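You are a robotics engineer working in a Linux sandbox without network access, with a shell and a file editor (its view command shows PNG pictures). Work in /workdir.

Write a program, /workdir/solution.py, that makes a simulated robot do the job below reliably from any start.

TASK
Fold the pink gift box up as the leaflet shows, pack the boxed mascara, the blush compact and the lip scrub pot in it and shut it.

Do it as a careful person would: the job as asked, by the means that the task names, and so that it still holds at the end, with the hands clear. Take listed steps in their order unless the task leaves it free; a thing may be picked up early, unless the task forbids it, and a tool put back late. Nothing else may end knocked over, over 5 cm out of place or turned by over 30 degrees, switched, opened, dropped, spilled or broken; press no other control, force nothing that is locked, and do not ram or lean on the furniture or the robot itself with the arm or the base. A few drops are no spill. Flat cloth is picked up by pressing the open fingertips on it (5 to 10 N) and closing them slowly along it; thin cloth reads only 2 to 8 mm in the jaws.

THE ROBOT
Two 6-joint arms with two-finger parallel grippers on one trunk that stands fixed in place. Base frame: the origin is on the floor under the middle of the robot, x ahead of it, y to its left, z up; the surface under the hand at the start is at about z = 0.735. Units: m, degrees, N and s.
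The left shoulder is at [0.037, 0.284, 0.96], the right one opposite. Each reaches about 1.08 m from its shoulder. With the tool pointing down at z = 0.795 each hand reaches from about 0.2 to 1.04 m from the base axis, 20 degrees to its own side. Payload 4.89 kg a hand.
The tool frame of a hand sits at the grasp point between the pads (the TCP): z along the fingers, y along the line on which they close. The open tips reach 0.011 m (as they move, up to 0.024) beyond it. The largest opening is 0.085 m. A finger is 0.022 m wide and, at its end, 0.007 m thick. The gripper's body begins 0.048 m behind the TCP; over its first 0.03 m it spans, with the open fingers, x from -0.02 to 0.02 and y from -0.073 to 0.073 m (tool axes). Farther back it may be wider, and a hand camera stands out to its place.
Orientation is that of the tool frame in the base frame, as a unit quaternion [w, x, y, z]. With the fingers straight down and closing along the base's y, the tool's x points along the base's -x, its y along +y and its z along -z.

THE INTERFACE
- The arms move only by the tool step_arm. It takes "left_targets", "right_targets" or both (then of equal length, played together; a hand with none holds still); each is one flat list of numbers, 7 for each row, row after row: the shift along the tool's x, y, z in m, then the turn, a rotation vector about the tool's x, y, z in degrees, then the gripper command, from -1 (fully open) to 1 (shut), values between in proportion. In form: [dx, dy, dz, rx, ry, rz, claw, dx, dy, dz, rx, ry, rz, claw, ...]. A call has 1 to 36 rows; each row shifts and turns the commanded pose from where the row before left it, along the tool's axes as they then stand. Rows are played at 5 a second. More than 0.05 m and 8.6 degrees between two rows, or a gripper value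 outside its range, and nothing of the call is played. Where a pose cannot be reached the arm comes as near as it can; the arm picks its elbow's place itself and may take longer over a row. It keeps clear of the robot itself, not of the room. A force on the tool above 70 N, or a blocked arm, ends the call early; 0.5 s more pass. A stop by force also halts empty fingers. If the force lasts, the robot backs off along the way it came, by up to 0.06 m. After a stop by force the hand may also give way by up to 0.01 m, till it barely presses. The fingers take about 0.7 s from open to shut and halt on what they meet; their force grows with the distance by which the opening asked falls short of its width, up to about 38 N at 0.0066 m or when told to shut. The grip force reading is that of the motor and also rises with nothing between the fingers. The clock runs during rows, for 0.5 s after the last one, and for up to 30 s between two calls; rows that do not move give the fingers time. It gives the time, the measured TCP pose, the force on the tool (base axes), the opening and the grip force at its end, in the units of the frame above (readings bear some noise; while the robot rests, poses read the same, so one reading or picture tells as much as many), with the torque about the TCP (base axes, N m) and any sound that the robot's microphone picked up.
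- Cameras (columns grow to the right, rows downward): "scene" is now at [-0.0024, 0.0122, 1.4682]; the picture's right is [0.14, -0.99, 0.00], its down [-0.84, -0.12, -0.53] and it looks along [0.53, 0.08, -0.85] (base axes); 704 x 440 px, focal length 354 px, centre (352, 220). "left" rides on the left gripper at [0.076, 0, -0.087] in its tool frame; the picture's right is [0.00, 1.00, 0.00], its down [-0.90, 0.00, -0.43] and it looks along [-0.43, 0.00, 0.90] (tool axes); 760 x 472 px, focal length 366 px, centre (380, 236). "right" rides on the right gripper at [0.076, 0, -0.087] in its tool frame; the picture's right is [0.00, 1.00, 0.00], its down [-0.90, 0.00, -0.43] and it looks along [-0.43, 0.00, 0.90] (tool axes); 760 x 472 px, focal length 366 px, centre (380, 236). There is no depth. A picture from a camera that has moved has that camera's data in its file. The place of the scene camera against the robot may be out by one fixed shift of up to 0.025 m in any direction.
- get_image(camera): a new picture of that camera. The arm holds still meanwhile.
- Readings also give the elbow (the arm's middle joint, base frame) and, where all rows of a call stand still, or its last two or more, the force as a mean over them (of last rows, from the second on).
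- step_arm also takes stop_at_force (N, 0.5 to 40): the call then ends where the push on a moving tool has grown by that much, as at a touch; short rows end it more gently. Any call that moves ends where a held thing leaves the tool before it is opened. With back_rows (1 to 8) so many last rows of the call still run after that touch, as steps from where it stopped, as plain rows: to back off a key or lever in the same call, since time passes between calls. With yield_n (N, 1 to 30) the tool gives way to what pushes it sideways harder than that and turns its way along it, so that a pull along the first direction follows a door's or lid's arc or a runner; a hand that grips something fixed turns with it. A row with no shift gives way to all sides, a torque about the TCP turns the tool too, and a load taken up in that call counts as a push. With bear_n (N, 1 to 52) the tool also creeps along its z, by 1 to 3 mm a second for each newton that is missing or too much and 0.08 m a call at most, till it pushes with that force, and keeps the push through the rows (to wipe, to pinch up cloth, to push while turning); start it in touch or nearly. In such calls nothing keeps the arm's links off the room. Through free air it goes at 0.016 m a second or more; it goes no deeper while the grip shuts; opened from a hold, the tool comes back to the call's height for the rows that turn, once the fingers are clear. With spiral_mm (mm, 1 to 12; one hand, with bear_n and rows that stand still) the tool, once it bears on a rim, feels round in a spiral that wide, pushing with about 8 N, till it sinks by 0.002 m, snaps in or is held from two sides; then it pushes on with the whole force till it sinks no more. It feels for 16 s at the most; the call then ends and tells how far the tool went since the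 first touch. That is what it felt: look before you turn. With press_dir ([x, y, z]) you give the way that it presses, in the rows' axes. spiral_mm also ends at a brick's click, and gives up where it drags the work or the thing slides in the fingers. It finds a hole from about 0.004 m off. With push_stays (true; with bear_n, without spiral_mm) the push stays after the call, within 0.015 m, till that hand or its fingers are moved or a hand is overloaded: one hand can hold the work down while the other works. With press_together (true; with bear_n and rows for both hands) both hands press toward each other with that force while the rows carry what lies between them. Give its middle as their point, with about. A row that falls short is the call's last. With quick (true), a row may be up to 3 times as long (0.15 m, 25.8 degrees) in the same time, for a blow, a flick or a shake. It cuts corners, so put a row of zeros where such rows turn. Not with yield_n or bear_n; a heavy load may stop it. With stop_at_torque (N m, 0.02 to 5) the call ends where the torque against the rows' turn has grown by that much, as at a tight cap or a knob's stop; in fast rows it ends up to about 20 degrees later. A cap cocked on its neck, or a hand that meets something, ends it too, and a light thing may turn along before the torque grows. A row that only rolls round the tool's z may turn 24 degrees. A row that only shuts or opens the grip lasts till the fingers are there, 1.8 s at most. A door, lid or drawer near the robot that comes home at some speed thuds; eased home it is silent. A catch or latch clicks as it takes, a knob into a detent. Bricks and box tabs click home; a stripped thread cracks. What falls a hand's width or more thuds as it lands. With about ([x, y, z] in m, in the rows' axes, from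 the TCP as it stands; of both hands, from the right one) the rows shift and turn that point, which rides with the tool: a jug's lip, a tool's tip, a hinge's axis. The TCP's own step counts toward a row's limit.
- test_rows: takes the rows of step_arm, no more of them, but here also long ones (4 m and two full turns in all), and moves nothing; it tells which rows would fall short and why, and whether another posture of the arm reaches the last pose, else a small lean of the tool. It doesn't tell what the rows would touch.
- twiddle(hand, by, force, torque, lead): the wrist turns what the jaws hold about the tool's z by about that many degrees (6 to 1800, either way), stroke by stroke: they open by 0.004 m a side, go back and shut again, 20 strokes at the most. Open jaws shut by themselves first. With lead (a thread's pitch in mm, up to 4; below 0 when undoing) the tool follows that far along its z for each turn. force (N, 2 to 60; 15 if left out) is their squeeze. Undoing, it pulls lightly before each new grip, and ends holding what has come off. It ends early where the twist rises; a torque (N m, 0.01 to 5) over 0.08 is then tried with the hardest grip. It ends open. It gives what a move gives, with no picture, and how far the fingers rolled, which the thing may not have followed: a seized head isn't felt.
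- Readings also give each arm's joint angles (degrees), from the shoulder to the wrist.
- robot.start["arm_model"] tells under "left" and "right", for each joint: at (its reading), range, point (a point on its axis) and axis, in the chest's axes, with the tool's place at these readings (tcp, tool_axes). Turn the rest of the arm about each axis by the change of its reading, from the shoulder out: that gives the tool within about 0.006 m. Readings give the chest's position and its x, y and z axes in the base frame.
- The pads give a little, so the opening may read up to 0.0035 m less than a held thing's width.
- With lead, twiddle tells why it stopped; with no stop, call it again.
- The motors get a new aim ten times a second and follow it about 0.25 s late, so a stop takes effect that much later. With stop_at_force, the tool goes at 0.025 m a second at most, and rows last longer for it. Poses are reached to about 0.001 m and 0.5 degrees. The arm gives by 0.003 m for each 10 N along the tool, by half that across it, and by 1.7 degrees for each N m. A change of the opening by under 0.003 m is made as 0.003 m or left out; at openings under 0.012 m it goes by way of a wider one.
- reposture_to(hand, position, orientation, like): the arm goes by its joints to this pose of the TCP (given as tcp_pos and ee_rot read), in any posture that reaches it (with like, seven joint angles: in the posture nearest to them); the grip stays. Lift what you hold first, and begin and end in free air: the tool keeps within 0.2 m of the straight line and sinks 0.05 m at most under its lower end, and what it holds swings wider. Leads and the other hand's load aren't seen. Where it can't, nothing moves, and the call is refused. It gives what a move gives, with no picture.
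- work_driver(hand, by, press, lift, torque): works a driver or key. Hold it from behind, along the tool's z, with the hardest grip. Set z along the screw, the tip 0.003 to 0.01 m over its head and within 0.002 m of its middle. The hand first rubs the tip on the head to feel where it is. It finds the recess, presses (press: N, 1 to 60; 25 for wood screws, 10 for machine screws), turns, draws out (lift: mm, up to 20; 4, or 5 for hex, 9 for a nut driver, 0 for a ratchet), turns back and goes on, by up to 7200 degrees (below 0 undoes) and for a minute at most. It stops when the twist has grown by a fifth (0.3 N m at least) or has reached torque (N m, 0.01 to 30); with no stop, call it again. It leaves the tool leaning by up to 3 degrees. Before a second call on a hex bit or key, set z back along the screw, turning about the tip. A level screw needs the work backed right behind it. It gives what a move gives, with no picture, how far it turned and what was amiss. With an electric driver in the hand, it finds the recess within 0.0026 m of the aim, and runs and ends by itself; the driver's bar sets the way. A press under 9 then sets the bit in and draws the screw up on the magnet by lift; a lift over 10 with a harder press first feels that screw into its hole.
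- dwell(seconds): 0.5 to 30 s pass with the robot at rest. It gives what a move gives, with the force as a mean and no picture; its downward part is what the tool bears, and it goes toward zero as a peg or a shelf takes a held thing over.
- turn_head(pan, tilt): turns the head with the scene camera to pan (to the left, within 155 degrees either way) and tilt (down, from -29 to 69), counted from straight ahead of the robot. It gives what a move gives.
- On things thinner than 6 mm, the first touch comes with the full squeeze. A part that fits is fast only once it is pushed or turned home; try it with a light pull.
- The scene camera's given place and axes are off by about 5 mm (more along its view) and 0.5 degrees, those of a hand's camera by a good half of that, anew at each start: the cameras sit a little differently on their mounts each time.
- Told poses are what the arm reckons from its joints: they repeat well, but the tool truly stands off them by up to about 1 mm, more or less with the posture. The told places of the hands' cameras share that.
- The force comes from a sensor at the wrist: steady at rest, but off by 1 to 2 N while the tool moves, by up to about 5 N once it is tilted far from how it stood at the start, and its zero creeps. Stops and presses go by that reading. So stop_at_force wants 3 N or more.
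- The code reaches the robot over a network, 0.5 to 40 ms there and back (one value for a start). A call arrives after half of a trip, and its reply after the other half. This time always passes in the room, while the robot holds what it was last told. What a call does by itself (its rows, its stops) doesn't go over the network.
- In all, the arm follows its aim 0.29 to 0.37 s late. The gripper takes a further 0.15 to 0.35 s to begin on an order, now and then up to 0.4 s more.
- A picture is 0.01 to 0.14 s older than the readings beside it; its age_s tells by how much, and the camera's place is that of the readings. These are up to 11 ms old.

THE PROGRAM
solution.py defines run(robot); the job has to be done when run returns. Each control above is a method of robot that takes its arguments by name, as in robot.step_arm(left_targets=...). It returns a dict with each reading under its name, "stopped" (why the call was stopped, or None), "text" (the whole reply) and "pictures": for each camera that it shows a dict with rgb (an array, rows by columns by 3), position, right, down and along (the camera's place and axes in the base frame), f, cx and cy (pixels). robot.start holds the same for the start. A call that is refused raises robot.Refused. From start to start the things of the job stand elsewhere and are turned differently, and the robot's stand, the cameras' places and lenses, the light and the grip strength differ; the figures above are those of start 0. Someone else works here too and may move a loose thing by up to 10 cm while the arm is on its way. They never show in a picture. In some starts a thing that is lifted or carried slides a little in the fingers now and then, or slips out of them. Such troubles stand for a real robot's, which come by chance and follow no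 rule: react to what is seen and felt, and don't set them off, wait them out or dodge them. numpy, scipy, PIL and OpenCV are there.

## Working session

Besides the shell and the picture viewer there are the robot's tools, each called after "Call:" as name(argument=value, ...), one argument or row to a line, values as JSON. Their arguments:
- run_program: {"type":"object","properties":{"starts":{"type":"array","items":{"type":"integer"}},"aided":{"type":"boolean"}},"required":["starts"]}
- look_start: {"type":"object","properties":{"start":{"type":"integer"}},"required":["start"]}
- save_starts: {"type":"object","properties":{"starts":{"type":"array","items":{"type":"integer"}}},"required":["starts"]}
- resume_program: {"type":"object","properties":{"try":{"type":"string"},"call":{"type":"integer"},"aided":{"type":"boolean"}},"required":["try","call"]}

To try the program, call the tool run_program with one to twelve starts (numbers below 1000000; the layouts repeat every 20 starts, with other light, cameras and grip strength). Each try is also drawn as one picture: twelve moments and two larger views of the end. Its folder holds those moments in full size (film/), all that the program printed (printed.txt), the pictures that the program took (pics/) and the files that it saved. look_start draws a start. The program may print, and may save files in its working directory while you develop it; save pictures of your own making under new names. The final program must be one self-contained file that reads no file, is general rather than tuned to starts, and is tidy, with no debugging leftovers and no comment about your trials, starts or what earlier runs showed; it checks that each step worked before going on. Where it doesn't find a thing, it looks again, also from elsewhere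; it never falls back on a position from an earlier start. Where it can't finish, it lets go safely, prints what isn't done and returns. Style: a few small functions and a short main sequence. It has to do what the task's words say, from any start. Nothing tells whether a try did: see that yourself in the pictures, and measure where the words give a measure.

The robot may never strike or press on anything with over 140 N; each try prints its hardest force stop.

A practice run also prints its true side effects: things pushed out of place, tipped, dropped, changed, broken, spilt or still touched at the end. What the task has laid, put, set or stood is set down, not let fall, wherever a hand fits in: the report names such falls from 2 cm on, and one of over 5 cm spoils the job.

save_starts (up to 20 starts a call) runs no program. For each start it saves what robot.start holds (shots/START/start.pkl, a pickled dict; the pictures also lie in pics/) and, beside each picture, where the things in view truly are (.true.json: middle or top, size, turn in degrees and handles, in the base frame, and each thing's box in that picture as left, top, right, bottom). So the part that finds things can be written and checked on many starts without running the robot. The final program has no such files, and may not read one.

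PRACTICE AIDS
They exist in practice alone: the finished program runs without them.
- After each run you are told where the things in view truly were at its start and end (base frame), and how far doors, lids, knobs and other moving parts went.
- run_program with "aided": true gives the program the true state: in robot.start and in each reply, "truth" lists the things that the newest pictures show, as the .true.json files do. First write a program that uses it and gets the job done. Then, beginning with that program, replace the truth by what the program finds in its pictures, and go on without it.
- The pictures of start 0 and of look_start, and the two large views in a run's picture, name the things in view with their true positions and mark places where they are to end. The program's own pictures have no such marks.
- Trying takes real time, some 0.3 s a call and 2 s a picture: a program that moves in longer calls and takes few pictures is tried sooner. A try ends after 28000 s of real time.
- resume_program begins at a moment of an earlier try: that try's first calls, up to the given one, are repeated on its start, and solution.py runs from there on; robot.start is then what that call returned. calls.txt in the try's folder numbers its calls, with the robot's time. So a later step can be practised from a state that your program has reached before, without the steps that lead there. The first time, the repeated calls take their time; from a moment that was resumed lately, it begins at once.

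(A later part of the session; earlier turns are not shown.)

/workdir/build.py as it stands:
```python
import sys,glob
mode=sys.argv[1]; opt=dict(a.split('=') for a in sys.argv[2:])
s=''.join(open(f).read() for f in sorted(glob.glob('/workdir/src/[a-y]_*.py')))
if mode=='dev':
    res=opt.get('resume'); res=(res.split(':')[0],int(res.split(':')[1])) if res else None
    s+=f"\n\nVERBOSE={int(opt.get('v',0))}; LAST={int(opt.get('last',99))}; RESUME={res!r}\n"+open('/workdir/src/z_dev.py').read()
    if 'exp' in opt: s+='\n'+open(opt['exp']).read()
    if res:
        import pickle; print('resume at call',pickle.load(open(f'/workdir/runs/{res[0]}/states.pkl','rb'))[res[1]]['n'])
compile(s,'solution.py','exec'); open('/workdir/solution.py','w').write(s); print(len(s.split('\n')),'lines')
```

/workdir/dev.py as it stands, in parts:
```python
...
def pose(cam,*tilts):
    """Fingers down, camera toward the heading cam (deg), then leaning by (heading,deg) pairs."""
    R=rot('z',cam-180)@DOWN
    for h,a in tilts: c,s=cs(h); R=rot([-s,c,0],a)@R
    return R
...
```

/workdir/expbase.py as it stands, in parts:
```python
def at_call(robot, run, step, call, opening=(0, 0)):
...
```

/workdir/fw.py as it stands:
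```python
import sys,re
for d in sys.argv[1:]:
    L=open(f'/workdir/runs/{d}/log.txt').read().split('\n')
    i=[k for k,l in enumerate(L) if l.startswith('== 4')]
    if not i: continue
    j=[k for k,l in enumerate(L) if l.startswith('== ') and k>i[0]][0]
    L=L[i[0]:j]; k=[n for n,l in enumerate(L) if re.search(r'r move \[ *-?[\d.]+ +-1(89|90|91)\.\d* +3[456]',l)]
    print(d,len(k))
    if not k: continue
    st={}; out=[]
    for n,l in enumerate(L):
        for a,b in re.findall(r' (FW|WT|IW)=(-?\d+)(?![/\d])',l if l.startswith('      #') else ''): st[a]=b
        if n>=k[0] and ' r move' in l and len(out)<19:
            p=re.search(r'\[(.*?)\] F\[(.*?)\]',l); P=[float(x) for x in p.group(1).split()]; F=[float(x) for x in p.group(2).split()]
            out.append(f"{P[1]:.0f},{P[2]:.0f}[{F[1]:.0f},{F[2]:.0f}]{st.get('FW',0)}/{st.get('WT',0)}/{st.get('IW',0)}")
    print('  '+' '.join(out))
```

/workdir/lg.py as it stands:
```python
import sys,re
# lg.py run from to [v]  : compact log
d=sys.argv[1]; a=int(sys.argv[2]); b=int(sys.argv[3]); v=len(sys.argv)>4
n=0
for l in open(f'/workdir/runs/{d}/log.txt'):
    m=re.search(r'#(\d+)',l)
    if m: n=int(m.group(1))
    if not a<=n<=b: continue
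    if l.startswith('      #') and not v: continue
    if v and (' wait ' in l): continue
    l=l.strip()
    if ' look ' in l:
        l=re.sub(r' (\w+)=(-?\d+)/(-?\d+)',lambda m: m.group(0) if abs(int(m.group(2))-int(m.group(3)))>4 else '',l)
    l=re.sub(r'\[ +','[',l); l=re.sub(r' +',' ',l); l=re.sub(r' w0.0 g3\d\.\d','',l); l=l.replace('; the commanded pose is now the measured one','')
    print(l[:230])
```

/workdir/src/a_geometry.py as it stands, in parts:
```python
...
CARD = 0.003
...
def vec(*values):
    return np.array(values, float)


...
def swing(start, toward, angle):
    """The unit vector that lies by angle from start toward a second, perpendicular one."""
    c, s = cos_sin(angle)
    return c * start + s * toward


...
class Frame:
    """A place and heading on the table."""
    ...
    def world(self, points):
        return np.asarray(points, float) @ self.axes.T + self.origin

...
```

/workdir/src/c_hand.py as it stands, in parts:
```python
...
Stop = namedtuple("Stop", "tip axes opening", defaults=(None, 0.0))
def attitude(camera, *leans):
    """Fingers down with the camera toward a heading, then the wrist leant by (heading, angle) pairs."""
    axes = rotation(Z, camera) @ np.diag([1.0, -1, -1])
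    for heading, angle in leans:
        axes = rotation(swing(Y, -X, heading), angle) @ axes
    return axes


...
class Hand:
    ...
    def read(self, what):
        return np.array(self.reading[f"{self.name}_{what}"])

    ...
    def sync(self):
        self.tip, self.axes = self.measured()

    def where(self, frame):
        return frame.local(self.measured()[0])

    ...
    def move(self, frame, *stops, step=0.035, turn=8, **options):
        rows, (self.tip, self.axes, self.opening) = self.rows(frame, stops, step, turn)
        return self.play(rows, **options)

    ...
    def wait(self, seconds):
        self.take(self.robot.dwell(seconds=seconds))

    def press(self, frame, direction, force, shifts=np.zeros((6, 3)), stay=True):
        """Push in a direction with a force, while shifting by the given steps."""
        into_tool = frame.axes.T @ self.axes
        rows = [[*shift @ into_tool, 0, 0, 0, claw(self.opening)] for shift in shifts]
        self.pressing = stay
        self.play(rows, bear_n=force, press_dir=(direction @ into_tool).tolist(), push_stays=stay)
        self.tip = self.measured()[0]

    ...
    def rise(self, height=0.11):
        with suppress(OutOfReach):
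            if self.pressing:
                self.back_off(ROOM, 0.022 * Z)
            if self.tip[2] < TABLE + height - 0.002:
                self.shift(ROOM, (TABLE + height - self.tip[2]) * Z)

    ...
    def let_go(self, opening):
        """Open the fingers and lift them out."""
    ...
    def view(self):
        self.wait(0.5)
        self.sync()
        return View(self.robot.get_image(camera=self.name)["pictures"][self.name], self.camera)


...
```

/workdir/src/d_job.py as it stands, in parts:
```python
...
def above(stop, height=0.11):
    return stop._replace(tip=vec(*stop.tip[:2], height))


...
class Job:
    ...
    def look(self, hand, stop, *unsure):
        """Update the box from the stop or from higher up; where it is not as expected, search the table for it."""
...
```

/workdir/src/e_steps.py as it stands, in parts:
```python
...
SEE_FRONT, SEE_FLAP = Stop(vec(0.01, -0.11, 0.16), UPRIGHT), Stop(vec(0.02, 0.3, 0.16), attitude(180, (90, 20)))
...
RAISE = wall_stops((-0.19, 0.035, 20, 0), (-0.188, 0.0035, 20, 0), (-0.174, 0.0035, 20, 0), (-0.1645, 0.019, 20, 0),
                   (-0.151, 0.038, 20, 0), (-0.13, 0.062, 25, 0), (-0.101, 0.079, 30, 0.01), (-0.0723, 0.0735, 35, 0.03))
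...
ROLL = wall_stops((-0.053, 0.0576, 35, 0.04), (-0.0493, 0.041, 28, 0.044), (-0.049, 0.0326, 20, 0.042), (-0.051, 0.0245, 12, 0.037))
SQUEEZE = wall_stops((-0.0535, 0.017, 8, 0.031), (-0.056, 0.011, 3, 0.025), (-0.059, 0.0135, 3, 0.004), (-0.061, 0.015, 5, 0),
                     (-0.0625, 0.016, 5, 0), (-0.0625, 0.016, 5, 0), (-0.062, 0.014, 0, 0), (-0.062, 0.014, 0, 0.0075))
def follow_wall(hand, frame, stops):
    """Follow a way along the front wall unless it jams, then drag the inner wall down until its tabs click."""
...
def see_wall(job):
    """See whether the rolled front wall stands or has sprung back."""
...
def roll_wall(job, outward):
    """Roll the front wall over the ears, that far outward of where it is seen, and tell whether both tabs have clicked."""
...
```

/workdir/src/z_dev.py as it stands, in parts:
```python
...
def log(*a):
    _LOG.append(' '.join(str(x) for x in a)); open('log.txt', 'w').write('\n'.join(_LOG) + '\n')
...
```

```bash
cd /workdir; cp exp.py exp_scramble.py; cat > exp.py <<'E'
exec(open('/workdir/expbase.py').read())
def run(robot):
    job = at_call(robot, '088_start301', 4, 533)
    box, hand = job.box, job.right
    job.right.heard = ''
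    log('state', box.pose.round(4), {k: round(v) for k, v in box.angles.items()})
    for out in (0.0,):
        frame = Frame(*box.world(-out * Y)[:2], box.pose[2])
        try:
            follow_wall(hand, frame, RAISE + ROLL + SQUEEZE)
            hand.view()
        finally:
            hand.let_go(0.035)
            see_wall(job)
E
python build.py dev v=1 exp=exp.py; grep -n "look r" runs/088_start301/log.txt | sed -n '18,32p' | cut -c1-220
```

```text
1416 lines
59: #475 852s look r left back ear (0.481,0.109,1.0) a=0.91/224 err(-2.1,-0.9,-0.1) LBE=94/92 LFE=91/90 LS=89/88 RBE=-7/-44 RFE=90/89 RS=89/89
60: #478 856s look r  (0.481,0.109,1.1) a=0.89/222 err(-1.9,-0.9,-0.0) LBE=94/92 LFE=90/90 LS=88/88 RBE=-7/-44 RFE=90/89 RS=89/89
61: #486 882s look r right back ear (0.481,0.108,1.1) a=0.95/242 err(-2.0,-1.2,0.1) LBE=94/92 LFE=90/90 LS=88/88 RBE=91/90 RFE=91/89 RS=87/87
63: #493 893s look r  (0.481,0.110,1.2) a=0.92/410 err(-2.0,0.2,-0.0) LBE=94/92 LFE=90/90 LS=88/88 RBE=91/90 RFE=88/89 RS=87/87
64: #499 899s look r  (0.481,0.110,1.2) a=0.94/410 err(-1.8,0.1,0.1) LBE=93/92 LFE=90/90 LS=88/88 RBE=91/90 RFE=88/89 RS=87/87
65: #513 919s look r inner wall (0.483,0.111,1.0) a=0.94/408 err(-2.0,-0.1,0.0) IW=1 LBE=93/92 LFE=90/90 LS=88/88 RBE=91/90 RFE=89/89 RS=87/87 WT=14
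66: #516 922s look r  (0.483,0.111,1.0) a=0.92/403 err(-2.3,0.1,0.0) IW=0 LBE=94/92 LFE=90/90 LS=88/88 RBE=91/90 RFE=89/89 RS=87/87 WT=14
67: #530 942s look r inner wall (0.483,0.111,0.9) a=0.94/411 err(-2.2,-0.2,0.0) IW=19 LBE=94/92 LFE=90/90 LS=88/88 RBE=91/90 RFE=89/89 RS=87/87 WT=13
68: #533 946s look r  (0.483,0.111,1.0) a=0.91/407 err(-1.8,-0.3,0.1) IW=21 LBE=93/92 LFE=91/90 LS=88/88 RBE=90/90 RFE=89/89 RS=87/87 WT=12
69: #561 993s look r front wall (0.483,0.109,0.9) a=0.72/348 err(-1.8,-0.6,0.2) FW=52/52 IW=101/72 LBE=93/92 LFE=93/89 LS=89/89 RBE=90/90 RFE=89/88 RS=89/89 WT=78/33
70: #564 997s look r  (0.483,0.109,0.9) a=0.92/261 err(-1.9,-0.9,0.1) FW=49/52 IW=58/72 LBE=92/92 LFE=95/89 LS=90/89 RBE=90/90 RFE=89/88 RS=89/89 WT=49/33
71: #586 1031s look r front wall (0.483,0.109,1.0) a=0.73/346 err(-1.6,-0.8,0.2) FW=52/52 IW=101/72 LBE=92/92 LFE=97/89 LS=90/90 RBE=90/90 RFE=89/89 RS=90/90 WT=78/34
72: #589 1035s look r  (0.483,0.109,1.0) a=0.94/265 err(-2.2,-1.0,0.2) FW=50/52 IW=59/72 LBE=92/92 LFE=98/89 LS=90/90 RBE=90/90 RFE=89/89 RS=90/90 WT=49/34
73: #611 1068s look r front wall (0.483,0.108,0.8) a=0.74/351 err(-2.3,-1.0,0.1) FW=52/52 IW=101/72 LBE=92/92 LFE=99/89 LS=91/90 RBE=90/90 RFE=89/89 RS=90/90 WT=78/34
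74: #614 1072s look r  (0.483,0.108,0.8) a=0.92/265 err(-2.2,-0.7,0.0) FW=49/52 IW=58/72 LBE=92/92 LFE=98/89 LS=91/90 RBE=90/90 RFE=89/89 RS=90/90 WT=50/34
```

Call:
resume_program(
  try="088_start301",
  call=533,
  aided=true,
)

```text
start 301: the program ran to its end; ended at 995 s after 29 calls; force stops 0; side effects: gift is still touched; picture: runs/089_start301/film.png
truly, at the start (base frame, m): pink gift box middle [0.518, 0.07, 0.736], turned 4.0 degrees; boxed mascara middle [0.63, -0.332, 0.749], turned -130.0 degrees; pink gift box inside top [0.518, 0.071, 0.738], turned 4.0 degrees; blush compact middle [0.585, -0.27, 0.748], turned -147.0 degrees; lip scrub pot middle [0.514, -0.235, 0.749], turned -126.0 degrees; gift box leaflet middle [0.777, 0.146, 0.868], turned -86.0 degrees; pink gift box right side middle [0.626, 0.078, 0.736], turned to -0.0 degrees (shut 90.0, open 0.0); pink gift box right back ear middle [0.619, 0.168, 0.736], turned to 0.0 degrees (shut 90.0, open 0.0); pink gift box right front ear middle [0.633, -0.015, 0.736], turned to -0.0 degrees (shut 90.0, open 0.0); pink gift box back wall middle [0.511, 0.161, 0.736], turned to -0.0 degrees (shut 90.0, open 0.0); pink gift box front wall middle [0.525, -0.021, 0.736], turned to -0.0 degrees (shut 90.0, open 0.0); pink gift box wall top middle [0.527, -0.049, 0.736], turned to -0.0 degrees (shut 90.0, open 0.0); pink gift box inner wall middle [0.529, -0.077, 0.736], turned to -0.0 degrees (shut 90.0, open 0.0); pink gift box left side middle [0.409, 0.062, 0.736], turned to -0.0 degrees (shut 90.0, open 0.0); pink gift box right lid wing middle [0.602, 0.257, 0.736], turned to 0.0 degrees (shut 90.0, open 0.0); pink gift box lid middle [0.505, 0.246, 0.736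], turned to -0.0 degrees (shut 90.0, open 0.0)
truly, at the end (base frame, m): pink gift box middle [0.485, 0.111, 0.736], turned 1.0 degrees; boxed mascara middle [0.63, -0.332, 0.749], turned -130.0 degrees; pink gift box inside top [0.485, 0.113, 0.738], turned 1.0 degrees; blush compact middle [0.585, -0.27, 0.748], turned -147.0 degrees; lip scrub pot middle [0.514, -0.235, 0.749], turned -126.0 degrees; pink gift box back wall middle [0.484, 0.202, 0.737], turned to 0.1 degrees (shut 90.0, open 0.0); pink gift box left back ear middle [0.427, 0.172, 0.762], turned to 92.3 degrees (shut 90.0, open 0.0); pink gift box right back ear middle [0.541, 0.175, 0.762], turned to 89.9 degrees (shut 90.0, open 0.0); pink gift box left side middle [0.401, 0.11, 0.761], turned to 88.8 degrees (shut 90.0, open 0.0); pink gift box right side middle [0.57, 0.112, 0.761], turned to 88.5 degrees (shut 90.0, open 0.0); pink gift box lid middle [0.483, 0.288, 0.737], turned to -0.1 degrees (shut 90.0, open 0.0); pink gift box inner wall middle [0.486, 0.036, 0.791], turned to 72.9 degrees (shut 90.0, open 0.0); pink gift box left front ear middle [0.431, 0.047, 0.762], turned to 89.2 degrees (shut 90.0, open 0.0); pink gift box right front ear middle [0.541, 0.048, 0.762], turned to 88.5 degrees (shut 90.0, open 0.0); pink gift box wall top middle [0.486, 0.014, 0.779], turned to 33.0 degrees (shut 90.0, open 0.0); pink gift box front wall middle [0.486, 0.029, 0.756], turned to 52.2 degrees (shut 90.0, open 0.0)
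truly, parts that move: pink gift box right side turns from 90 (shut) to 0 (open) degrees: -0 at the start, -0 to 160.6 on the way, 88.5 at the end; pink gift box right back ear turns from 90 (shut) to 0 (open) degrees: 0 at the start, -77.8 to 152.1 on the way, 89.9 at the end; pink gift box right front ear turns from 90 (shut) to 0 (open) degrees: -0 at the start, -77.8 to 151.2 on the way, 88.5 at the end; pink gift box back wall turns from 90 (shut) to 0 (open) degrees: -0 at the start, -0 to 0.3 on the way, 0.1 at the end; pink gift box front wall turns from 90 (shut) to 0 (open) degrees: -0 at the start, -0 to 90.6 on the way, 52.2 at the end; pink gift box wall top turns from 90 (shut) to 0 (open) degrees: -0 at the start, -0 to 59.2 on the way, 33 at the end; pink gift box inner wall turns from 90 (shut) to 0 (open) degrees: -0 at the start, -0 to 130.7 on the way, 72.9 at the end; pink gift box left side turns from 90 (shut) to 0 (open) degrees: -0 at the start, -0 to 160.3 on the way, 88.8 at the end
```

```bash
cd /workdir; python lg.py 089_start301 0 9999 v | cut -c1-200
```

```text
state [0.4832 0.1108 0.9629] {'base': 0, 'front wall': 0, 'wall top': 12, 'inner wall': 21, 'back wall': 0, 'lid': 0, 'flap': 0, 'left side': 88, 'left front ear': 91, 'left back ear': 93, 'left wing'
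#534 r move [0.3 -189.5 35.1] F[-1.4 1. -1.1] w0.0 g25.2 RS=87 LS=88 RFE=89 LFE=90 RBE=90 LBE=92 WT=3 IW=28
#535 r move [0.2 -187.3 3. ] F[-2.1 0.6 -0.8] w0.0 g24.4
#536 r move [0.5 -173.6 3. ] F[-1. -0.3 -1.8] w0.0 g24.7
#537 r move [0.1 -164.3 19. ] F[-0.9 -1.3 -1.3] w0.0 g25.4 FW=3 WT=6 IW=35
#538 r move [0.1 -151.1 37.2] F[-0.7 -0.9 -2.6] w0.0 g25.2 FW=12 WT=9 IW=42
#539 r move [0.3 -130.3 61.5] F[0.1 -1. -2.4] w0.0 g25.6 FW=26 WT=11 IW=47
#540 r move [0.6 -101. 78.9] F[-1.6 -0.8 -0.7] w0.0092 g0.0 FW=48
#541 r move [0.4 -72.2 73.8] F[-0. -1.4 -0.7] w0.0308 g0.1 FW=72 IW=50
#542 r move [0.2 -52.8 58.2] F[0.1 -1.2 1.3] w0.0408 g0.4 FW=90 WT=13 IW=54
#543 r move [-0.3 -49. 42.6] F[-1.4 -1.4 2. ] w0.0444 g0.6 WT=17 IW=80
#544 r move [-0.3 -48. 33.5] F[0. 0.6 1.5] w0.0416 g0.4 IW=99
#545 r move [-0.3 -50. 25.1] F[-0.6 0.7 2. ] w0.0368 g1.0 WT=15 IW=116
#546 r move [0.1 -52.4 17.5] F[-1.1 0.5 1.2] w0.0316 g1.3 IW=129
#547 r move [-0. -54.9 13.2] F[-1.7 1.7 7.2] w0.0264 g3.9 WT=23
#548 r move [0. -61.4 12.3] F[-3. -9. 2.] w0.0128 g25.8 WT=48 IW=126
#549 r move [-0.2 -62.3 12.4] F[1. -2.8 -4.7] w0.0112 g21.3 WT=54 IW=123
#550 r move [-0.3 -62.4 12.4] F[1.2 0.8 -5.6] w0.0112 g21.6
#551 r move [-0.4 -62.4 12.4] F[-0.1 0.9 -7.2] w0.0112 g21.2
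#552 r move [-0. -63. 13.] F[-1.9 -4.7 -2.1] w0.0092 g30.7 WT=59 IW=120
#553 r move [-0.1 -62.7 12.7] F[-0.5 -3.9 -2.1] w0.0096 g5.9
#554 r press [1. -62.8 4.5] F[-2.5 -8.9 9.2] w0.0096 g7.0
#557 r move [0. -60.3 2.5] F[-1.4 1. 4.2] w0.036 g0.5 FW=89 WT=48 IW=112
#558 r move [0.5 -61.4 45.6] F[-1.5 0.7 -0.7] w0.0356 g0.0 FW=77 WT=38 IW=85
#559 r move [-0.6 -61.2 109.7] F[-0.8 0.8 -0.4] w0.0356 g0.0 FW=52 WT=33 IW=73
#560 r move [9. -110. 159.3] F[-0.8 0.5 -0.4] w0.0 g24.4
#562 995s look r front wall (0.483,0.110,0.9) a=0.72/344 err(-1.9,-0.9,0.2) IW=101/73 WT=78/33
```

```bash
cd /workdir; cat > exp.py <<'E'
exec(open('/workdir/expbase.py').read())
def on_wall_top(angle, gap=0.0):
    return Stop(vec(0, -0.0666, CARD / 2) + (0.056 + gap) * swing(-Y, Z, angle), attitude(180, (-90, 97 - angle)))
def crease_wall_top(job):
    box, hand = job.box, job.right
    angle = box.angles["front wall"] + 6
    hand.move(box, above(on_wall_top(angle, 0.03)), on_wall_top(angle, 0.03), on_wall_top(angle, 0.008), step=0.02)
    hand.press(box, -swing(-Y, Z, angle), 6)
    hand.tip = box.world(on_wall_top(angle).tip)
    for a in np.linspace(angle, 97, 5)[1:]:
        hand.move(box, on_wall_top(a), step=0.003, turn=3, bear_n=8)
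    hand.sync()
    for f in (20, 30, 40):
        hand.press(box, -Z, f, np.zeros((10, 3)))
    hand.view()
    hand.pressing = True
    hand.wait(5)
    hand.rise()
def run(robot):
    job = at_call(robot, '088_start301', 4, 533)
    box, hand = job.box, job.right
    job.right.heard = ''
    global VERBOSE
    VERBOSE = 0
    try:
        follow_wall(hand, box, RAISE + ROLL + SQUEEZE)
    finally:
        hand.let_go(0.035)
        see_wall(job)
    job.look(hand, SEE_FRONT, "front wall", "inner wall")
    VERBOSE = 1
    crease_wall_top(job)
    see_wall(job)
    job.look(hand, SEE_FRONT, "front wall", "inner wall")
    log('roll', roll_wall(job, 0.0005))
E
python build.py dev v=1 exp=exp.py
```

```text
1437 lines
```

Call:
resume_program(
  try="088_start301",
  call=533,
  aided=true,
)

```text
start 301: the program ran to its end; ended at 1076 s after 75 calls; force stops 0; side effects: gift is still touched; picture: runs/090_start301/film.png
truly, at the start (base frame, m): pink gift box middle [0.518, 0.07, 0.736], turned 4.0 degrees; boxed mascara middle [0.63, -0.332, 0.749], turned -130.0 degrees; pink gift box inside top [0.518, 0.071, 0.738], turned 4.0 degrees; blush compact middle [0.585, -0.27, 0.748], turned -147.0 degrees; lip scrub pot middle [0.514, -0.235, 0.749], turned -126.0 degrees; gift box leaflet middle [0.777, 0.146, 0.868], turned -86.0 degrees; pink gift box right side middle [0.626, 0.078, 0.736], turned to -0.0 degrees (shut 90.0, open 0.0); pink gift box right back ear middle [0.619, 0.168, 0.736], turned to 0.0 degrees (shut 90.0, open 0.0); pink gift box right front ear middle [0.633, -0.015, 0.736], turned to -0.0 degrees (shut 90.0, open 0.0); pink gift box back wall middle [0.511, 0.161, 0.736], turned to -0.0 degrees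 (shut 90.0, open 0.0); pink gift box front wall middle [0.525, -0.021, 0.736], turned to -0.0 degrees (shut 90.0, open 0.0); pink gift box wall top middle [0.527, -0.049, 0.736], turned to -0.0 degrees (shut 90.0, open 0.0); pink gift box inner wall middle [0.529, -0.077, 0.736], turned to -0.0 degrees (shut 90.0, open 0.0); pink gift box left side middle [0.409, 0.062, 0.736], turned to -0.0 degrees (shut 90.0, open 0.0); pink gift box right lid wing middle [0.602, 0.257, 0.736], turned to 0.0 degrees (shut 90.0, open 0.0); pink gift box lid middle [0.505, 0.246, 0.736], turned to -0.0 degrees (shut 90.0, open 0.0)
truly, at the end (base frame, m): pink gift box middle [0.485, 0.114, 0.736], turned 1.0 degrees; boxed mascara middle [0.63, -0.332, 0.749], turned -130.0 degrees; pink gift box inside top [0.485, 0.116, 0.738], turned 1.0 degrees; blush compact middle [0.585, -0.27, 0.748], turned -147.0 degrees; lip scrub pot middle [0.514, -0.235, 0.749], turned -126.0 degrees; pink gift box back wall middle [0.484, 0.205, 0.737], turned to 0.6 degrees (shut 90.0, open 0.0); pink gift box left back ear middle [0.427, 0.175, 0.761], turned to 92.1 degrees (shut 90.0, open 0.0); pink gift box right back ear middle [0.541, 0.178, 0.761], turned to 89.7 degrees (shut 90.0, open 0.0); pink gift box left side middle [0.4, 0.113, 0.761], turned to 89.4 degrees (shut 90.0, open 0.0); pink gift box right side middle [0.569, 0.115, 0.761], turned to 89.4 degrees (shut 90.0, open 0.0); pink gift box lid middle [0.483, 0.291, 0.737], turned to -0.3 degrees (shut 90.0, open 0.0); pink gift box inner wall middle [0.486, 0.041, 0.791], turned to 64.5 degrees (shut 90.0, open 0.0); pink gift box left front ear middle [0.43, 0.049, 0.761], turned to 88.7 degrees (shut 90.0, open 0.0); pink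 gift box right front ear middle [0.54, 0.051, 0.761], turned to 88.7 degrees (shut 90.0, open 0.0); pink gift box wall top middle [0.486, 0.018, 0.779], turned to 42.3 degrees (shut 90.0, open 0.0); pink gift box front wall middle [0.486, 0.032, 0.756], turned to 52.8 degrees (shut 90.0, open 0.0)
truly, parts that move: pink gift box right side turns from 90 (shut) to 0 (open) degrees: -0 at the start, -0 to 89.4 on the way, 89.4 at the end; pink gift box right back ear turns from 90 (shut) to 0 (open) degrees: 0 at the start, 0 to 89.9 on the way, 89.7 at the end; pink gift box right front ear turns from 90 (shut) to 0 (open) degrees: -0 at the start, -0 to 112.1 on the way, 88.7 at the end; pink gift box back wall turns from 90 (shut) to 0 (open) degrees: -0 at the start, -0 to 3.3 on the way, 0.6 at the end; pink gift box front wall turns from 90 (shut) to 0 (open) degrees: -0 at the start, -0 to 91.4 on the way, 52.8 at the end; pink gift box wall top turns from 90 (shut) to 0 (open) degrees: -0 at the start, -0 to 74 on the way, 42.3 at the end; pink gift box inner wall turns from 90 (shut) to 0 (open) degrees: -0 at the start, -0 to 131.2 on the way, 64.5 at the end; pink gift box left side turns from 90 (shut) to 0 (open) degrees: -0 at the start, -0 to 89.4 on the way, 89.4 at the end
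```

```bash
cd /workdir; python lg.py $(ls runs | tail -1) 0 9999 v | cut -c1-200
```

```text
#560 993s look r front wall (0.483,0.110,0.8) a=0.73/341 err(-2.0,-0.7,0.1) IW=101/73 WT=78/33
#563 996s look r front wall,inner wall (0.483,0.110,0.8) a=0.96/266 err(-2.1,-0.9,0.0) IW=58/73 LFE=95/89 WT=49/33
#564 r move [-0. -102.7 53.9] F[-1.5 0.3 -0.8] w0.0 g23.8 RS=89 LS=89 RFE=89 LFE=89 RBE=90 LBE=92 FW=52 WT=33 IW=73
#565 r press [0.2 -97.3 46.3] F[-2.6 -5. 6. ] w0.0 g23.7 WT=37
#566 r move [-0.2 -86.7 48.6] F[-1.3 0. -2. ] w0.0 g23.1 FW=71 WT=34
#567 r move [0.4 -73.2 44.7] F[-1.6 -2. 2. ] w0.0 g24.0 FW=90
#568 r move [0.9 -70.4 46.4] F[-1. -24.9 7.8] w0.0 g23.9 RFE=107 LFE=108 WT=49 IW=59
#569 r move [1.3 -64. 48.9] F[0.7 -35.9 11.1] w0.0 g23.6 RFE=110 LFE=110 WT=63 IW=38
#570 r press [1.3 -63.2 48.7] F[-2.5 -35.4 18.9] w0.0 g23.8
#571 r press [1.3 -62.7 48.5] F[-2.2 -36.2 27.5] w0.0 g23.4 WT=67 IW=33
#572 r press [1.2 -62.6 48.1] F[-5. -38.2 39. ] w0.0 g23.7 RFE=111 WT=72 IW=25
#576 r move [1.2 -59.6 55.6] F[2.2 -20.8 3.4] w0.0 g24.0 WT=65 IW=36 BW=3
#577 r move [-0.6 -53.6 108.9] F[-0.6 0.8 -1.5] w0.0 g23.7 RFE=89 LFE=91 FW=53 WT=42 IW=45 BW=0
#578 r move [8.1 -104.6 157.9] F[-0.1 1. 0.1] w0.0 g23.6
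#580 1032s look r front wall (0.483,0.116,1.1) a=0.73/339 err(-2.1,-0.8,0.1) IW=101/45 LFE=97/90 WT=77/42
#581 r move [10.6 -110.2 160.3] F[-0.7 0.5 -0.9] w0.0 g23.6
#583 1035s look r front wall,inner wall (0.483,0.115,1.1) a=0.94/277 err(-2.2,-1.2,0.1) IW=27/45 LFE=98/90 WT=53/42
#584 r move [9.6 -109.7 160.2] F[-0.1 0.6 -1.4] w0.0 g24.2
#586 1041s look r (0.483,0.115,1.0) a=0.92/279 err(-2.0,-0.8,0.0) IW=27/45 LFE=98/90 WT=53/42
#588 r move [-0.1 -100.9 52.7] F[-1.6 0. -1. ] w0.07 g0.0
#589 r move [0.7 -41.2 57.7] F[-0.5 -2.2 -0.7] w0.0704 g1.6 FW=85 IW=52
#590 r move [0.2 -53.2 57. ] F[-1.1 -0.1 -3.1] w0.0404 g0.9 FW=86
#591 r move [0.5 -50.3 41.4] F[-2.5 -2.4 0.3] w0.0448 g1.0 FW=85 IW=60
#592 r move [0.3 -50.1 32.6] F[-2.8 -2.1 -1.4] w0.0428 g0.8 WT=48 IW=72
#593 r move [0.1 -51.8 24.8] F[-1. 0.5 1. ] w0.0376 g0.6 WT=53 IW=82
#594 r move [0.1 -54. 16.9] F[-1. 0.3 1.2] w0.0308 g0.9 FW=87 WT=55 IW=94
#595 r move [0.1 -55.9 11.4] F[-0.5 1.1 1.6] w0.0248 g0.4 WT=59 IW=100
#596 r move [-0.1 -62.9 10.5] F[-0.5 -4.9 -1.5] w0.01 g16.1 FW=90 WT=63 IW=117
#597 r move [-0.4 -63. 10.8] F[3.2 2.3 -2.2] w0.0108 g30.5 WT=61 IW=119
#598 r move [-0.6 -63.5 11. ] F[0.7 5.8 -5.2] w0.0108 g30.2
#599 r move [-0.8 -63.8 11. ] F[2. 5.2 -5.7] w0.0108 g30.9
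#600 r move [-0.7 -64.4 12.4] F[-2.4 -3.6 -0.7] w0.0092 g30.6
#601 r move [-0.7 -64.3 12.2] F[-2.3 -5. -1. ] w0.0092 g5.2 WT=62
#602 r press [1. -64.4 3.4] F[-3.2 -7.9 10.9] w0.0092 g5.4 WT=64 IW=115
#603 r move [0.6 -61.8 1. ] F[-1.4 1.4 4.6] w0.0368 g0.7 WT=61 IW=105
#604 r move [0.7 -62.8 44.3] F[-0.2 0.1 -0.6] w0.0356 g0.7 LFE=89 FW=77 WT=48 IW=76
#605 r move [0.8 -62.6 109.2] F[-0.8 0.1 -1.5] w0.0356 g0.0 FW=53 WT=42 IW=64
#606 r move [10.1 -109.6 159.7] F[-1.6 1.3 -1.3] w0.0 g25.1
#608 1076s look r front wall (0.483,0.113,0.8) a=0.72/346 err(-2.1,-0.9,0.1) IW=101/64 LFE=99/89 WT=78/42
roll False
```

```bash
cd /workdir; python fw.py $(ls runs | grep -E '^0(5[2-9]|6[0-7]|7)') 2>/dev/null | grep -B1 '^  ' | grep -v '^--' | cut -c1-420 | head -40
```

```text
052_start7 1
  -189,35[1,-1]0/6/10 -187,4[0,-1]0/6/10 -175,4[-6,0]0/6/10 -167,21[-12,5]0/15/25 -152,38[-4,0]5/23/34 -129,62[-2,-1]26/23/33 -101,79[-1,-2]55/20/27 -72,74[-1,0]80/20/26 -53,59[-3,2]90/29/34 -49,42[-1,3]90/59/34 -48,34[-1,4]90/70/40 -49,26[1,2]90/90/38 -52,19[-1,4]90/98/45 -56,13[-3,1]89/98/63 -55,12[-0,3]89/98/58 -58,13[-1,-1]89/82/84 -62,13[-1,-4]89/70/106 -62,13[3,-5]89/70/106 -62,13[2,-7]89/70/106
058_start0 1
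  -191,35[-0,1]0/2/14 -189,3[1,1]0/2/14 -178,3[-8,2]0/2/14 -169,20[-11,6]0/8/32 -153,38[-4,2]4/15/45 -131,60[-1,-0]24/15/45 -102,78[-1,0]54/12/38 -73,73[-1,3]78/12/38 -54,58[-1,5]91/18/49 -50,41[-1,5]91/42/57 -50,33[1,4]91/55/59 -51,24[-0,5]91/66/66 -55,18[0,0]91/74/73 -54,18[-2,2]91/74/73 -56,13[-3,5]91/77/79 -64,12[-14,3]91/69/109 -64,13[-4,0]91/69/109 -64,13[-1,0]91/69/109 -64,13[-1,0]91/69/111
058_start15 1
  -190,35[1,1]0/4/13 -187,4[0,0]0/4/13 -175,4[-5,1]0/4/13 -167,20[-10,5]0/11/28 -152,38[-4,2]4/18/40 -130,61[-2,-1]25/18/40 -101,80[-1,0]54/15/32 -72,74[-1,2]79/15/32 -53,59[-3,4]91/23/40 -49,43[-2,4]91/55/42 -48,34[0,4]91/72/42 -50,26[1,4]91/90/40 -52,19[2,4]91/98/47 -54,12[2,3]91/98/60 -60,14[-6,2]91/73/99 -61,14[1,-2]91/70/108 -61,14[4,-2]91/70/108 -61,14[4,-2]91/70/108 -62,14[-2,0]91/70/108
058_start17 1
  -190,34[-2,-0]0/2/13 -187,2[-2,-0]0/2/13 -176,3[-14,2]0/2/13 -167,20[-16,7]0/10/30 -152,38[-6,1]4/16/44 -130,61[-4,-1]24/16/44 -101,78[-4,-1]53/13/36 -72,73[-4,2]79/13/36 -53,58[-5,2]91/20/45 -49,43[-4,4]91/45/51 -48,34[-3,3]91/61/51 -52,26[-0,3]87/81/51 -51,24[-0,2]87/81/51 -53,17[0,3]87/89/56 -56,11[0,0]89/96/62 -56,11[0,-0]89/96/62 -59,13[0,-2]89/81/85 -61,15[-2,-3]89/71/103 -61,15[2,-4]89/71/103
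058_start3 1
  -190,35[1,1]0/3/13 -188,4[1,-0]0/3/13 -175,4[-3,0]0/3/13 -167,20[-9,4]0/11/28 -153,38[-4,1]6/18/37 -131,62[-1,-1]25/18/37 -102,79[-1,0]53/15/32 -73,74[-0,1]81/15/29 -53,59[-2,4]91/24/40 -49,42[-0,4]91/54/42 -49,34[1,4]91/71/42 -51,25[1,3]91/89/42 -52,17[3,2]88/97/49 -56,11[2,3]88/97/60 -62,13[-6,2]88/69/109 -62,13[1,-2]88/69/109 -62,13[8,-8]88/69/109 -62,13[8,-8]88/69/109 -62,13[1,-0]88/72/109
058_start7 1
  -190,35[0,-1]0/5/12 -187,3[0,-0]0/5/12 -175,4[-6,0]0/5/12 -167,20[-12,4]0/13/26 -151,38[-4,1]5/21/37 -130,62[-2,-2]26/21/35 -100,79[-1,-2]54/18/29 -72,74[-2,-1]81/16/26 -53,59[-3,2]91/26/36 -49,43[-2,2]91/57/36 -48,34[1,1]91/73/36 -49,26[-0,1]91/92/36 -51,25[1,2]88/95/36 -53,19[2,3]88/97/47 -55,12[2,3]88/97/59 -60,13[-2,2]88/74/97 -62,14[-2,-4]90/70/107 -62,14[1,-4]90/70/107 -62,14[2,-5]90/70/107
058_start8 1
  -190,35[0,0]-0/3/13 -188,3[0,0]-0/3/13 -177,4[-12,3]-0/3/15 -168,22[-13,7]-0/11/31 -152,38[-4,2]4/17/44 -130,61[-2,-0]25/17/44 -101,78[-1,0]53/14/38 -72,73[-1,2]78/14/38 -53,58[-3,4]90/22/47 -50,43[-3,5]90/45/52 -49,33[-3,6]90/60/54 -51,26[-3,6]90/73/57 -54,19[-5,7]90/84/62 -58,11[-10,5]89/93/68 -64,11[-14,2]89/70/109 -64,12[-4,-3]89/70/111 -64,12[-1,-6]89/70/111 -64,12[-1,-5]89/70/111 -64,12[-8,0]89/72/108
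059_start0 1
  -190,36[1,1]0/5/12 -188,4[1,1]0/5/12 -177,5[-12,4]0/5/12 -168,22[-12,8]0/13/28 -152,39[-3,3]5/20/40 -130,62[-1,-0]26/20/38 -101,79[-0,0]54/17/33 -72,74[0,2]80/17/33 -53,58[-2,4]90/25/40 -50,42[-1,4]90/53/40 -49,34[-1,5]90/69/40 -52,27[-2,5]90/86/40 -54,19[1,0]90/97/44 -54,19[-2,6]90/97/44 -57,11[-0,1]89/97/59 -57,11[-2,0]89/97/59 -60,14[-4,1]89/82/84 -64,13[-4,-3]89/70/106 -64,14[-1,-7]89/70/106
059_start16 1
  -190,35[0,1]0/5/11 -188,3[0,1]0/5/11 -175,4[-4,0]0/5/11 -167,20[-10,4]0/14/25 -152,38[-6,2]5/22/35 -131,61[-2,-1]25/22/35 -102,78[-2,-0]54/19/27 -72,73[-2,1]82/17/25 -54,59[-3,4]91/30/34 -50,42[-2,4]91/64/34 -49,34[-0,3]91/80/32 -51,26[-0,4]91/97/32 -52,19[2,5]91/97/46 -55,12[2,4]91/97/58 -57,13[4,2]89/87/77 -61,14[1,-2]89/72/102 -61,14[3,-3]89/72/105 -61,14[3,-3]89/72/105 -63,14[-1,0]89/72/109
059_start17 1
  -190,35[-2,0]0/5/11 -188,3[-2,0]0/5/11 -176,4[-7,0]0/5/11 -168,20[-13,5]0/14/25 -153,38[-6,1]5/22/35 -130,62[-5,0]26/22/35 -101,79[-4,-1]54/19/28 -73,74[-3,1]81/17/26 -53,58[-6,3]91/28/35 -50,43[-4,3]91/58/35 -49,34[-2,3]91/76/35 -50,25[0,3]91/94/35 -53,19[1,4]91/98/45 -55,12[0,3]91/98/59 -57,12[6,0]89/93/68 -60,14[5,-1]89/80/87 -60,14[6,-1]89/78/91 -60,14[5,-1]89/78/91 -64,14[-4,1]89/70/109
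059_start8 1
  -190,35[0,0]0/2/14 -189,4[0,0]0/2/14 -178,4[-11,2]0/2/14 -168,22[-14,8]0/9/32 -153,39[-4,2]4/16/45 -131,62[-2,-1]24/16/45 -102,80[-1,-1]52/13/39 -74,74[-1,2]76/13/41 -53,59[-2,3]90/18/49 -50,43[-2,4]90/35/62 -49,34[-1,4]90/40/74 -51,26[0,2]90/40/92 -51,25[-2,5]90/40/92 -54,18[-0,-0]88/34/112 -54,18[-2,2]88/34/112 -57,14[-6,7]90/34/122 -63,13[-12,3]90/48/125 -64,13[-4,0]90/56/122 -64,13[-0,-0]90/56/122
063_start6 1
  -192,34[-0,0]0/5/11 -190,3[-1,0]0/5/11 -178,3[-8,1]0/5/11 -169,20[-11,4]0/14/25 -154,38[-6,1]5/22/36 -132,62[-3,-1]25/22/36 -103,79[-2,-1]54/19/29 -74,74[-2,1]81/17/26 -55,58[-4,2]90/28/35 -51,42[-3,3]90/59/35 -50,33[-1,3]90/76/35 -51,25[-0,3]90/94/35 -54,18[1,4]90/98/44 -57,12[0,4]90/98/58 -59,13[4,-0]89/90/73 -62,13[4,-1]89/79/89 -62,14[5,-1]89/76/94 -64,15[0,-1]89/70/104 -65,13[-6,1]89/70/108
066_start11 1
  -189,34[0,-1]0/6/10 -187,3[1,-0]0/6/10 -175,4[-8,1]0/6/10 -167,21[-11,4]0/15/24 -151,39[-5,2]4/24/35 -130,62[-2,-1]24/24/35 -101,79[-2,-1]53/21/28 -72,74[-1,0]80/19/26 -53,58[-2,2]91/30/33 -49,43[-1,3]91/59/33 -48,34[0,3]91/75/33 -49,26[0,3]91/93/33 -51,18[2,4]91/98/44 -55,14[-3,5]91/98/57 -58,14[0,-0]89/86/78 -61,15[-5,0]89/70/106 -62,15[2,-4]89/70/106 -62,15[3,-5]89/70/106 -63,14[-7,1]89/70/109
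066_start12 1
  -192,35[-0,0]0/4/11 -189,4[-1,0]0/4/11 -178,4[-7,1]0/4/11 -169,21[-12,5]0/13/27 -154,39[-5,2]5/21/37 -132,62[-3,-0]26/21/35 -103,79[-2,-1]54/18/30 -74,74[-2,2]79/18/30 -55,59[-4,3]91/26/37 -51,42[-3,3]91/57/37 -50,35[-2,5]91/70/41 -52,26[-0,3]91/88/39 -54,20[-2,6]91/98/44 -57,14[1,-0]91/98/58 -57,13[-1,4]91/98/58 -60,13[2,-0]89/88/76 -62,15[3,-2]89/75/96 -62,15[4,-2]89/75/96 -63,16[4,-2]89/72/101
066_start14 1
  -191,34[-1,1]0/7/8 -189,3[-1,0]0/7/8 -177,2[-7,1]0/7/8 -169,20[-12,6]0/18/21 -154,38[-6,2]5/28/28 -132,61[-4,-1]25/30/26 -102,78[-3,0]54/25/21 -74,74[-3,2]80/25/21 -55,59[-5,4]91/36/26 -51,42[-4,5]91/68/26 -50,34[-2,4]91/77/33 -51,26[-1,4]91/96/33 -54,18[2,3]91/96/45 -57,12[-1,5]91/98/59 -59,13[1,0]89/88/74 -63,14[-7,-0]89/70/104 -63,14[1,-4]89/70/107 -64,14[1,-4]89/70/107 -64,14[-7,1]89/70/109
066_start16 1
  -189,34[0,1]0/4/13 -187,3[0,0]0/4/13 -175,3[-8,2]0/4/13 -167,20[-9,4]0/12/28 -152,38[-5,2]6/18/38 -130,61[-2,-1]26/18/38 -101,79[-2,-0]55/16/31 -72,74[-1,1]82/14/28 -53,59[-3,3]91/25/38 -48,43[-2,4]91/57/38 -48,35[-1,6]91/69/45 -50,26[1,3]91/88/42 -52,20[-0,6]91/98/47 -54,13[0,5]91/98/58 -57,13[3,0]89/88/74 -59,15[2,-0]89/75/95 -60,15[4,-2]89/73/100 -60,15[3,-2]89/73/100 -61,14[-2,0]89/71/103
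066_start17 1
  -191,35[-2,1]0/5/10 -190,3[-1,0]0/5/10 -176,4[-5,-0]0/5/10 -169,19[-10,2]0/14/22 -154,39[-8,2]5/23/32 -131,62[-4,-1]24/25/32 -102,79[-4,0]54/21/27 -73,74[-4,2]79/21/27 -55,59[-6,4]91/29/32 -51,42[-3,4]91/61/32 -50,34[-1,2]91/79/32 -51,25[2,2]91/97/32 -53,19[1,4]91/97/46 -56,12[2,2]91/97/60 -59,12[2,-1]89/83/82 -62,13[2,-4]89/70/104 -62,13[4,-6]89/70/106 -62,13[6,-7]89/70/106 -63,13[-3,0]89/70/109
066_start4 1
  -190,35[-0,0]0/4/13 -187,3[-0,1]0/4/13 -175,3[-6,1]0/4/13 -166,20[-9,4]0/12/28 -152,39[-5,2]6/18/37 -130,62[-3,0]26/18/37 -101,79[-3,0]53/16/32 -72,74[-2,2]82/13/28 -52,59[-4,4]91/24/39 -48,42[-1,4]91/54/39 -47,34[-1,3]91/70/39 -49,25[0,3]91/88/39 -52,19[2,4]89/98/44 -54,12[1,2]89/98/57 -55,12[0,2]89/98/59 -62,14[-10,5]89/70/109 -62,14[2,0]89/70/109 -62,14[6,-2]89/70/109 -62,14[6,-2]89/70/109
067_start9 1
  -189,35[1,-0]0/2/14 -186,3[0,0]0/2/14 -175,3[-8,1]0/2/14 -167,20[-10,4]0/9/30 -152,39[-4,1]6/16/42 -130,62[-2,-2]25/16/42 -101,79[-2,-1]54/12/36 -72,75[-1,1]78/12/36 -53,60[-3,3]91/18/45 -49,44[-2,4]91/47/49 -48,34[0,3]91/63/49 -49,27[1,2]91/78/49 -50,26[1,3]91/81/49 -53,19[4,1]88/95/49 -52,18[2,3]88/95/49 -55,11[2,1]88/97/59 -55,12[1,3]88/97/59 -58,13[2,-0]88/89/74 -60,14[4,-1]88/76/94
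```

```bash
cd /workdir; python lg.py 088_start301 630 760 | cut -c1-200 | head -50
```

```text
#632 ! stopped in row 4 (right hand): the held thing left the tool
#636 ! stopped in row 3 (right hand): the held thing left the tool
low agreement 0.47 298 [0.491 0.094 0.876]
low agreement 0.26 277 [0.486 0.119 1.503]
#655 1132s look r (0.485,0.088,1.0) a=0.65/324 err(-0.6,2.2,-0.0) FW=99/21 IW=101/73 LBE=96/91 LFE=98/88 WT=78/16
#661 1140s look r (0.485,0.087,1.0) a=0.64/307 err(-0.9,2.1,0.0) FW=100 IW=101/73 LBE=96/91 LFE=98/88 WT=79
#677 1162s look r front wall (0.485,0.085,0.8) a=0.76/360 err(-1.9,-0.6,-0.1) FW=37 IW=103/64 WT=80
#680 1166s look r (0.485,0.085,0.8) a=0.77/302 err(-2.0,-1.3,0.0) FW=39 IW=56/64 WT=50
#702 1201s look r front wall (0.485,0.085,0.6) a=0.78/360 err(-2.0,-1.3,-0.1) FW=-1 IW=101/84 WT=63
#705 1205s look r (0.485,0.086,0.6) a=0.81/378 err(-1.8,-0.6,-0.1) FW=9 IW=65/84 WT=51
#733 1252s look r front wall (0.487,0.086,0.9) a=0.68/333 err(-1.4,-0.5,0.1) FW=60 IW=101/86 WT=78
#736 1256s look r (0.487,0.085,0.8) a=0.69/240 err(-1.2,-1.3,0.0) FW=61 IW=64/86 WT=56
#758 1289s look r front wall (0.487,0.086,0.9) a=0.72/347 err(-1.0,-0.5,0.1) FW=60 IW=101/87 WT=78
```

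```bash
cd /workdir
cat > exp.py <<'E'
exec(open('/workdir/expbase.py').read())
def run(robot):
    job = at_call(robot, '088_start301', 4, 533)
    box, hand = job.box, job.right
    job.right.heard = ''
    global VERBOSE
    VERBOSE = 0
    try:
        follow_wall(hand, box, RAISE + ROLL + SQUEEZE)
        VERBOSE = 1
        hand.sync()
        y = hand.where(box)[1]
        for lean, x, z in ((0, 0, 0.02), (15, -0.008, 0.022), (30, -0.016, 0.024), (45, -0.025, 0.026)):
            with suppress(Slipped):
                hand.move(box, Stop(vec(x, y, z), attitude(180, (0, lean)), 0.0105), step=0.004, turn=4)
        hand.view()
        job.robot.get_image(camera='scene'); job.robot.get_image(camera='left')
        for f in (8, 15, 25):
            hand.press(box, -Z, f, np.zeros((8, 3)), stay=False)
        job.robot.get_image(camera='left')
        hand.sync()
        hand.move(box, Stop(vec(-0.02, y, 0.03), attitude(180, (0, 45)), 0.02), step=0.004)
        hand.move(box, Stop(vec(0, y, 0.04), attitude(180), 0.03), step=0.004)
    finally:
        hand.let_go(0.035)
        see_wall(job)
E
python build.py dev v=1 exp=exp.py
```

```text
1428 lines
```

Call:
resume_program(
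  try="088_start301",
  call=533,
  aided=true,
)

```text
start 301: the program crashed; ended at 1007 s after 39 calls; force stops 0; side effects: gift is still touched; picture: runs/091_start301/film.png
truly, at the start (base frame, m): pink gift box middle [0.518, 0.07, 0.736], turned 4.0 degrees; boxed mascara middle [0.63, -0.332, 0.749], turned -130.0 degrees; pink gift box inside top [0.518, 0.071, 0.738], turned 4.0 degrees; blush compact middle [0.585, -0.27, 0.748], turned -147.0 degrees; lip scrub pot middle [0.514, -0.235, 0.749], turned -126.0 degrees; gift box leaflet middle [0.777, 0.146, 0.868], turned -86.0 degrees; pink gift box right side middle [0.626, 0.078, 0.736], turned to -0.0 degrees (shut 90.0, open 0.0); pink gift box right back ear middle [0.619, 0.168, 0.736], turned to 0.0 degrees (shut 90.0, open 0.0); pink gift box right front ear middle [0.633, -0.015, 0.736], turned to -0.0 degrees (shut 90.0, open 0.0); pink gift box back wall middle [0.511, 0.161, 0.736], turned to -0.0 degrees (shut 90.0, open 0.0); pink gift box front wall middle [0.525, -0.021, 0.736], turned to -0.0 degrees (shut 90.0, open 0.0); pink gift box wall top middle [0.527, -0.049, 0.736], turned to -0.0 degrees (shut 90.0, open 0.0); pink gift box inner wall middle [0.529, -0.077, 0.736], turned to -0.0 degrees (shut 90.0, open 0.0); pink gift box left side middle [0.409, 0.062, 0.736], turned to -0.0 degrees (shut 90.0, open 0.0); pink gift box right lid wing middle [0.602, 0.257, 0.736], turned to 0.0 degrees (shut 90.0, open 0.0); pink gift box lid middle [0.505, 0.246, 0.736], turned to -0.0 degrees (shut 90.0, open 0.0)
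truly, at the end (base frame, m): pink gift box middle [0.485, 0.111, 0.736], turned 1.0 degrees; boxed mascara middle [0.63, -0.332, 0.749], turned -130.0 degrees; pink gift box inside top [0.485, 0.112, 0.738], turned 1.0 degrees; blush compact middle [0.585, -0.27, 0.748], turned -147.0 degrees; lip scrub pot middle [0.514, -0.235, 0.749], turned -126.0 degrees; pink gift box back wall middle [0.484, 0.202, 0.737], turned to 0.3 degrees (shut 90.0, open 0.0); pink gift box left back ear middle [0.427, 0.172, 0.761], turned to 92.3 degrees (shut 90.0, open 0.0); pink gift box right back ear middle [0.541, 0.174, 0.761], turned to 89.8 degrees (shut 90.0, open 0.0); pink gift box left side middle [0.4, 0.11, 0.761], turned to 89.2 degrees (shut 90.0, open 0.0); pink gift box right side middle [0.569, 0.111, 0.761], turned to 89.1 degrees (shut 90.0, open 0.0); pink gift box lid middle [0.483, 0.288, 0.737], turned to -0.3 degrees (shut 90.0, open 0.0); pink gift box inner wall middle [0.486, 0.036, 0.79], turned to 76.4 degrees (shut 90.0, open 0.0); pink gift box left front ear middle [0.43, 0.046, 0.761], turned to 89.0 degrees (shut 90.0, open 0.0); pink gift box wall top middle [0.486, 0.014, 0.779], turned to 32.3 degrees (shut 90.0, open 0.0); pink gift box front wall middle [0.486, 0.029, 0.756], turned to 52.2 degrees (shut 90.0, open 0.0); pink gift box left lid wing middle [0.385, 0.29, 0.737], turned to 0.0 degrees (shut 90.0, open 0.0)
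truly, parts that move: pink gift box right side turns from 90 (shut) to 0 (open) degrees: -0 at the start, -0 to 89.1 on the way, 89.1 at the end; pink gift box right back ear turns from 90 (shut) to 0 (open) degrees: 0 at the start, 0 to 89.9 on the way, 89.8 at the end; pink gift box right front ear turns from 90 (shut) to 0 (open) degrees: -0 at the start, -0 to 90.1 on the way, 90 at the end; pink gift box back wall turns from 90 (shut) to 0 (open) degrees: -0 at the start, -0 to 1.5 on the way, 0.3 at the end; pink gift box front wall turns from 90 (shut) to 0 (open) degrees: -0 at the start, -0 to 90.6 on the way, 52.2 at the end; pink gift box wall top turns from 90 (shut) to 0 (open) degrees: -0 at the start, -0 to 59.1 on the way, 32.3 at the end; pink gift box inner wall turns from 90 (shut) to 0 (open) degrees: -0 at the start, -0 to 131 on the way, 76.4 at the end; pink gift box left side turns from 90 (shut) to 0 (open) degrees: -0 at the start, -0 to 89.2 on the way, 89.2 at the end
Traceback (most recent call last):
  File "solution.py", line 1420, in run
    hand.press(box, -Z, f, np.zeros((8, 3)), stay=False)
    ~~~~~~~~~~^^^^^^^^^^^^^^^^^^^^^^^^^^^^^^^^^^^^^^^^^^
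  File "solution.py", line 1370, in g
    try: return f(h, *a, **k)
                ~^^^^^^^^^^^^
  File "solution.py", line 540, in press
    self.play(rows, bear_n=force, press_dir=(direction @ into_tool).tolist(), push_stays=stay)
    ~~~~~~~~~^^^^^^^^^^^^^^^^^^^^^^^^^^^^^^^^^^^^^^^^^^^^^^^^^^^^^^^^^^^^^^^^^^^^^^^^^^^^^^^^^
  File "solution.py", line 510, in play
    if self.take(self.robot.step_arm(**targets, **options)):
       ~~~~~~~~~^^^^^^^^^^^^^^^^^^^^^^^^^^^^^^^^^^^^^^^^^^^
  File "solution.py", line 522, in take
    raise (Slipped if "left the tool" in why else Trouble)(why)
<run_path>.Slipped: stopped in row 3 (right hand): the held thing left the tool; the commanded pose is now the measured one
```

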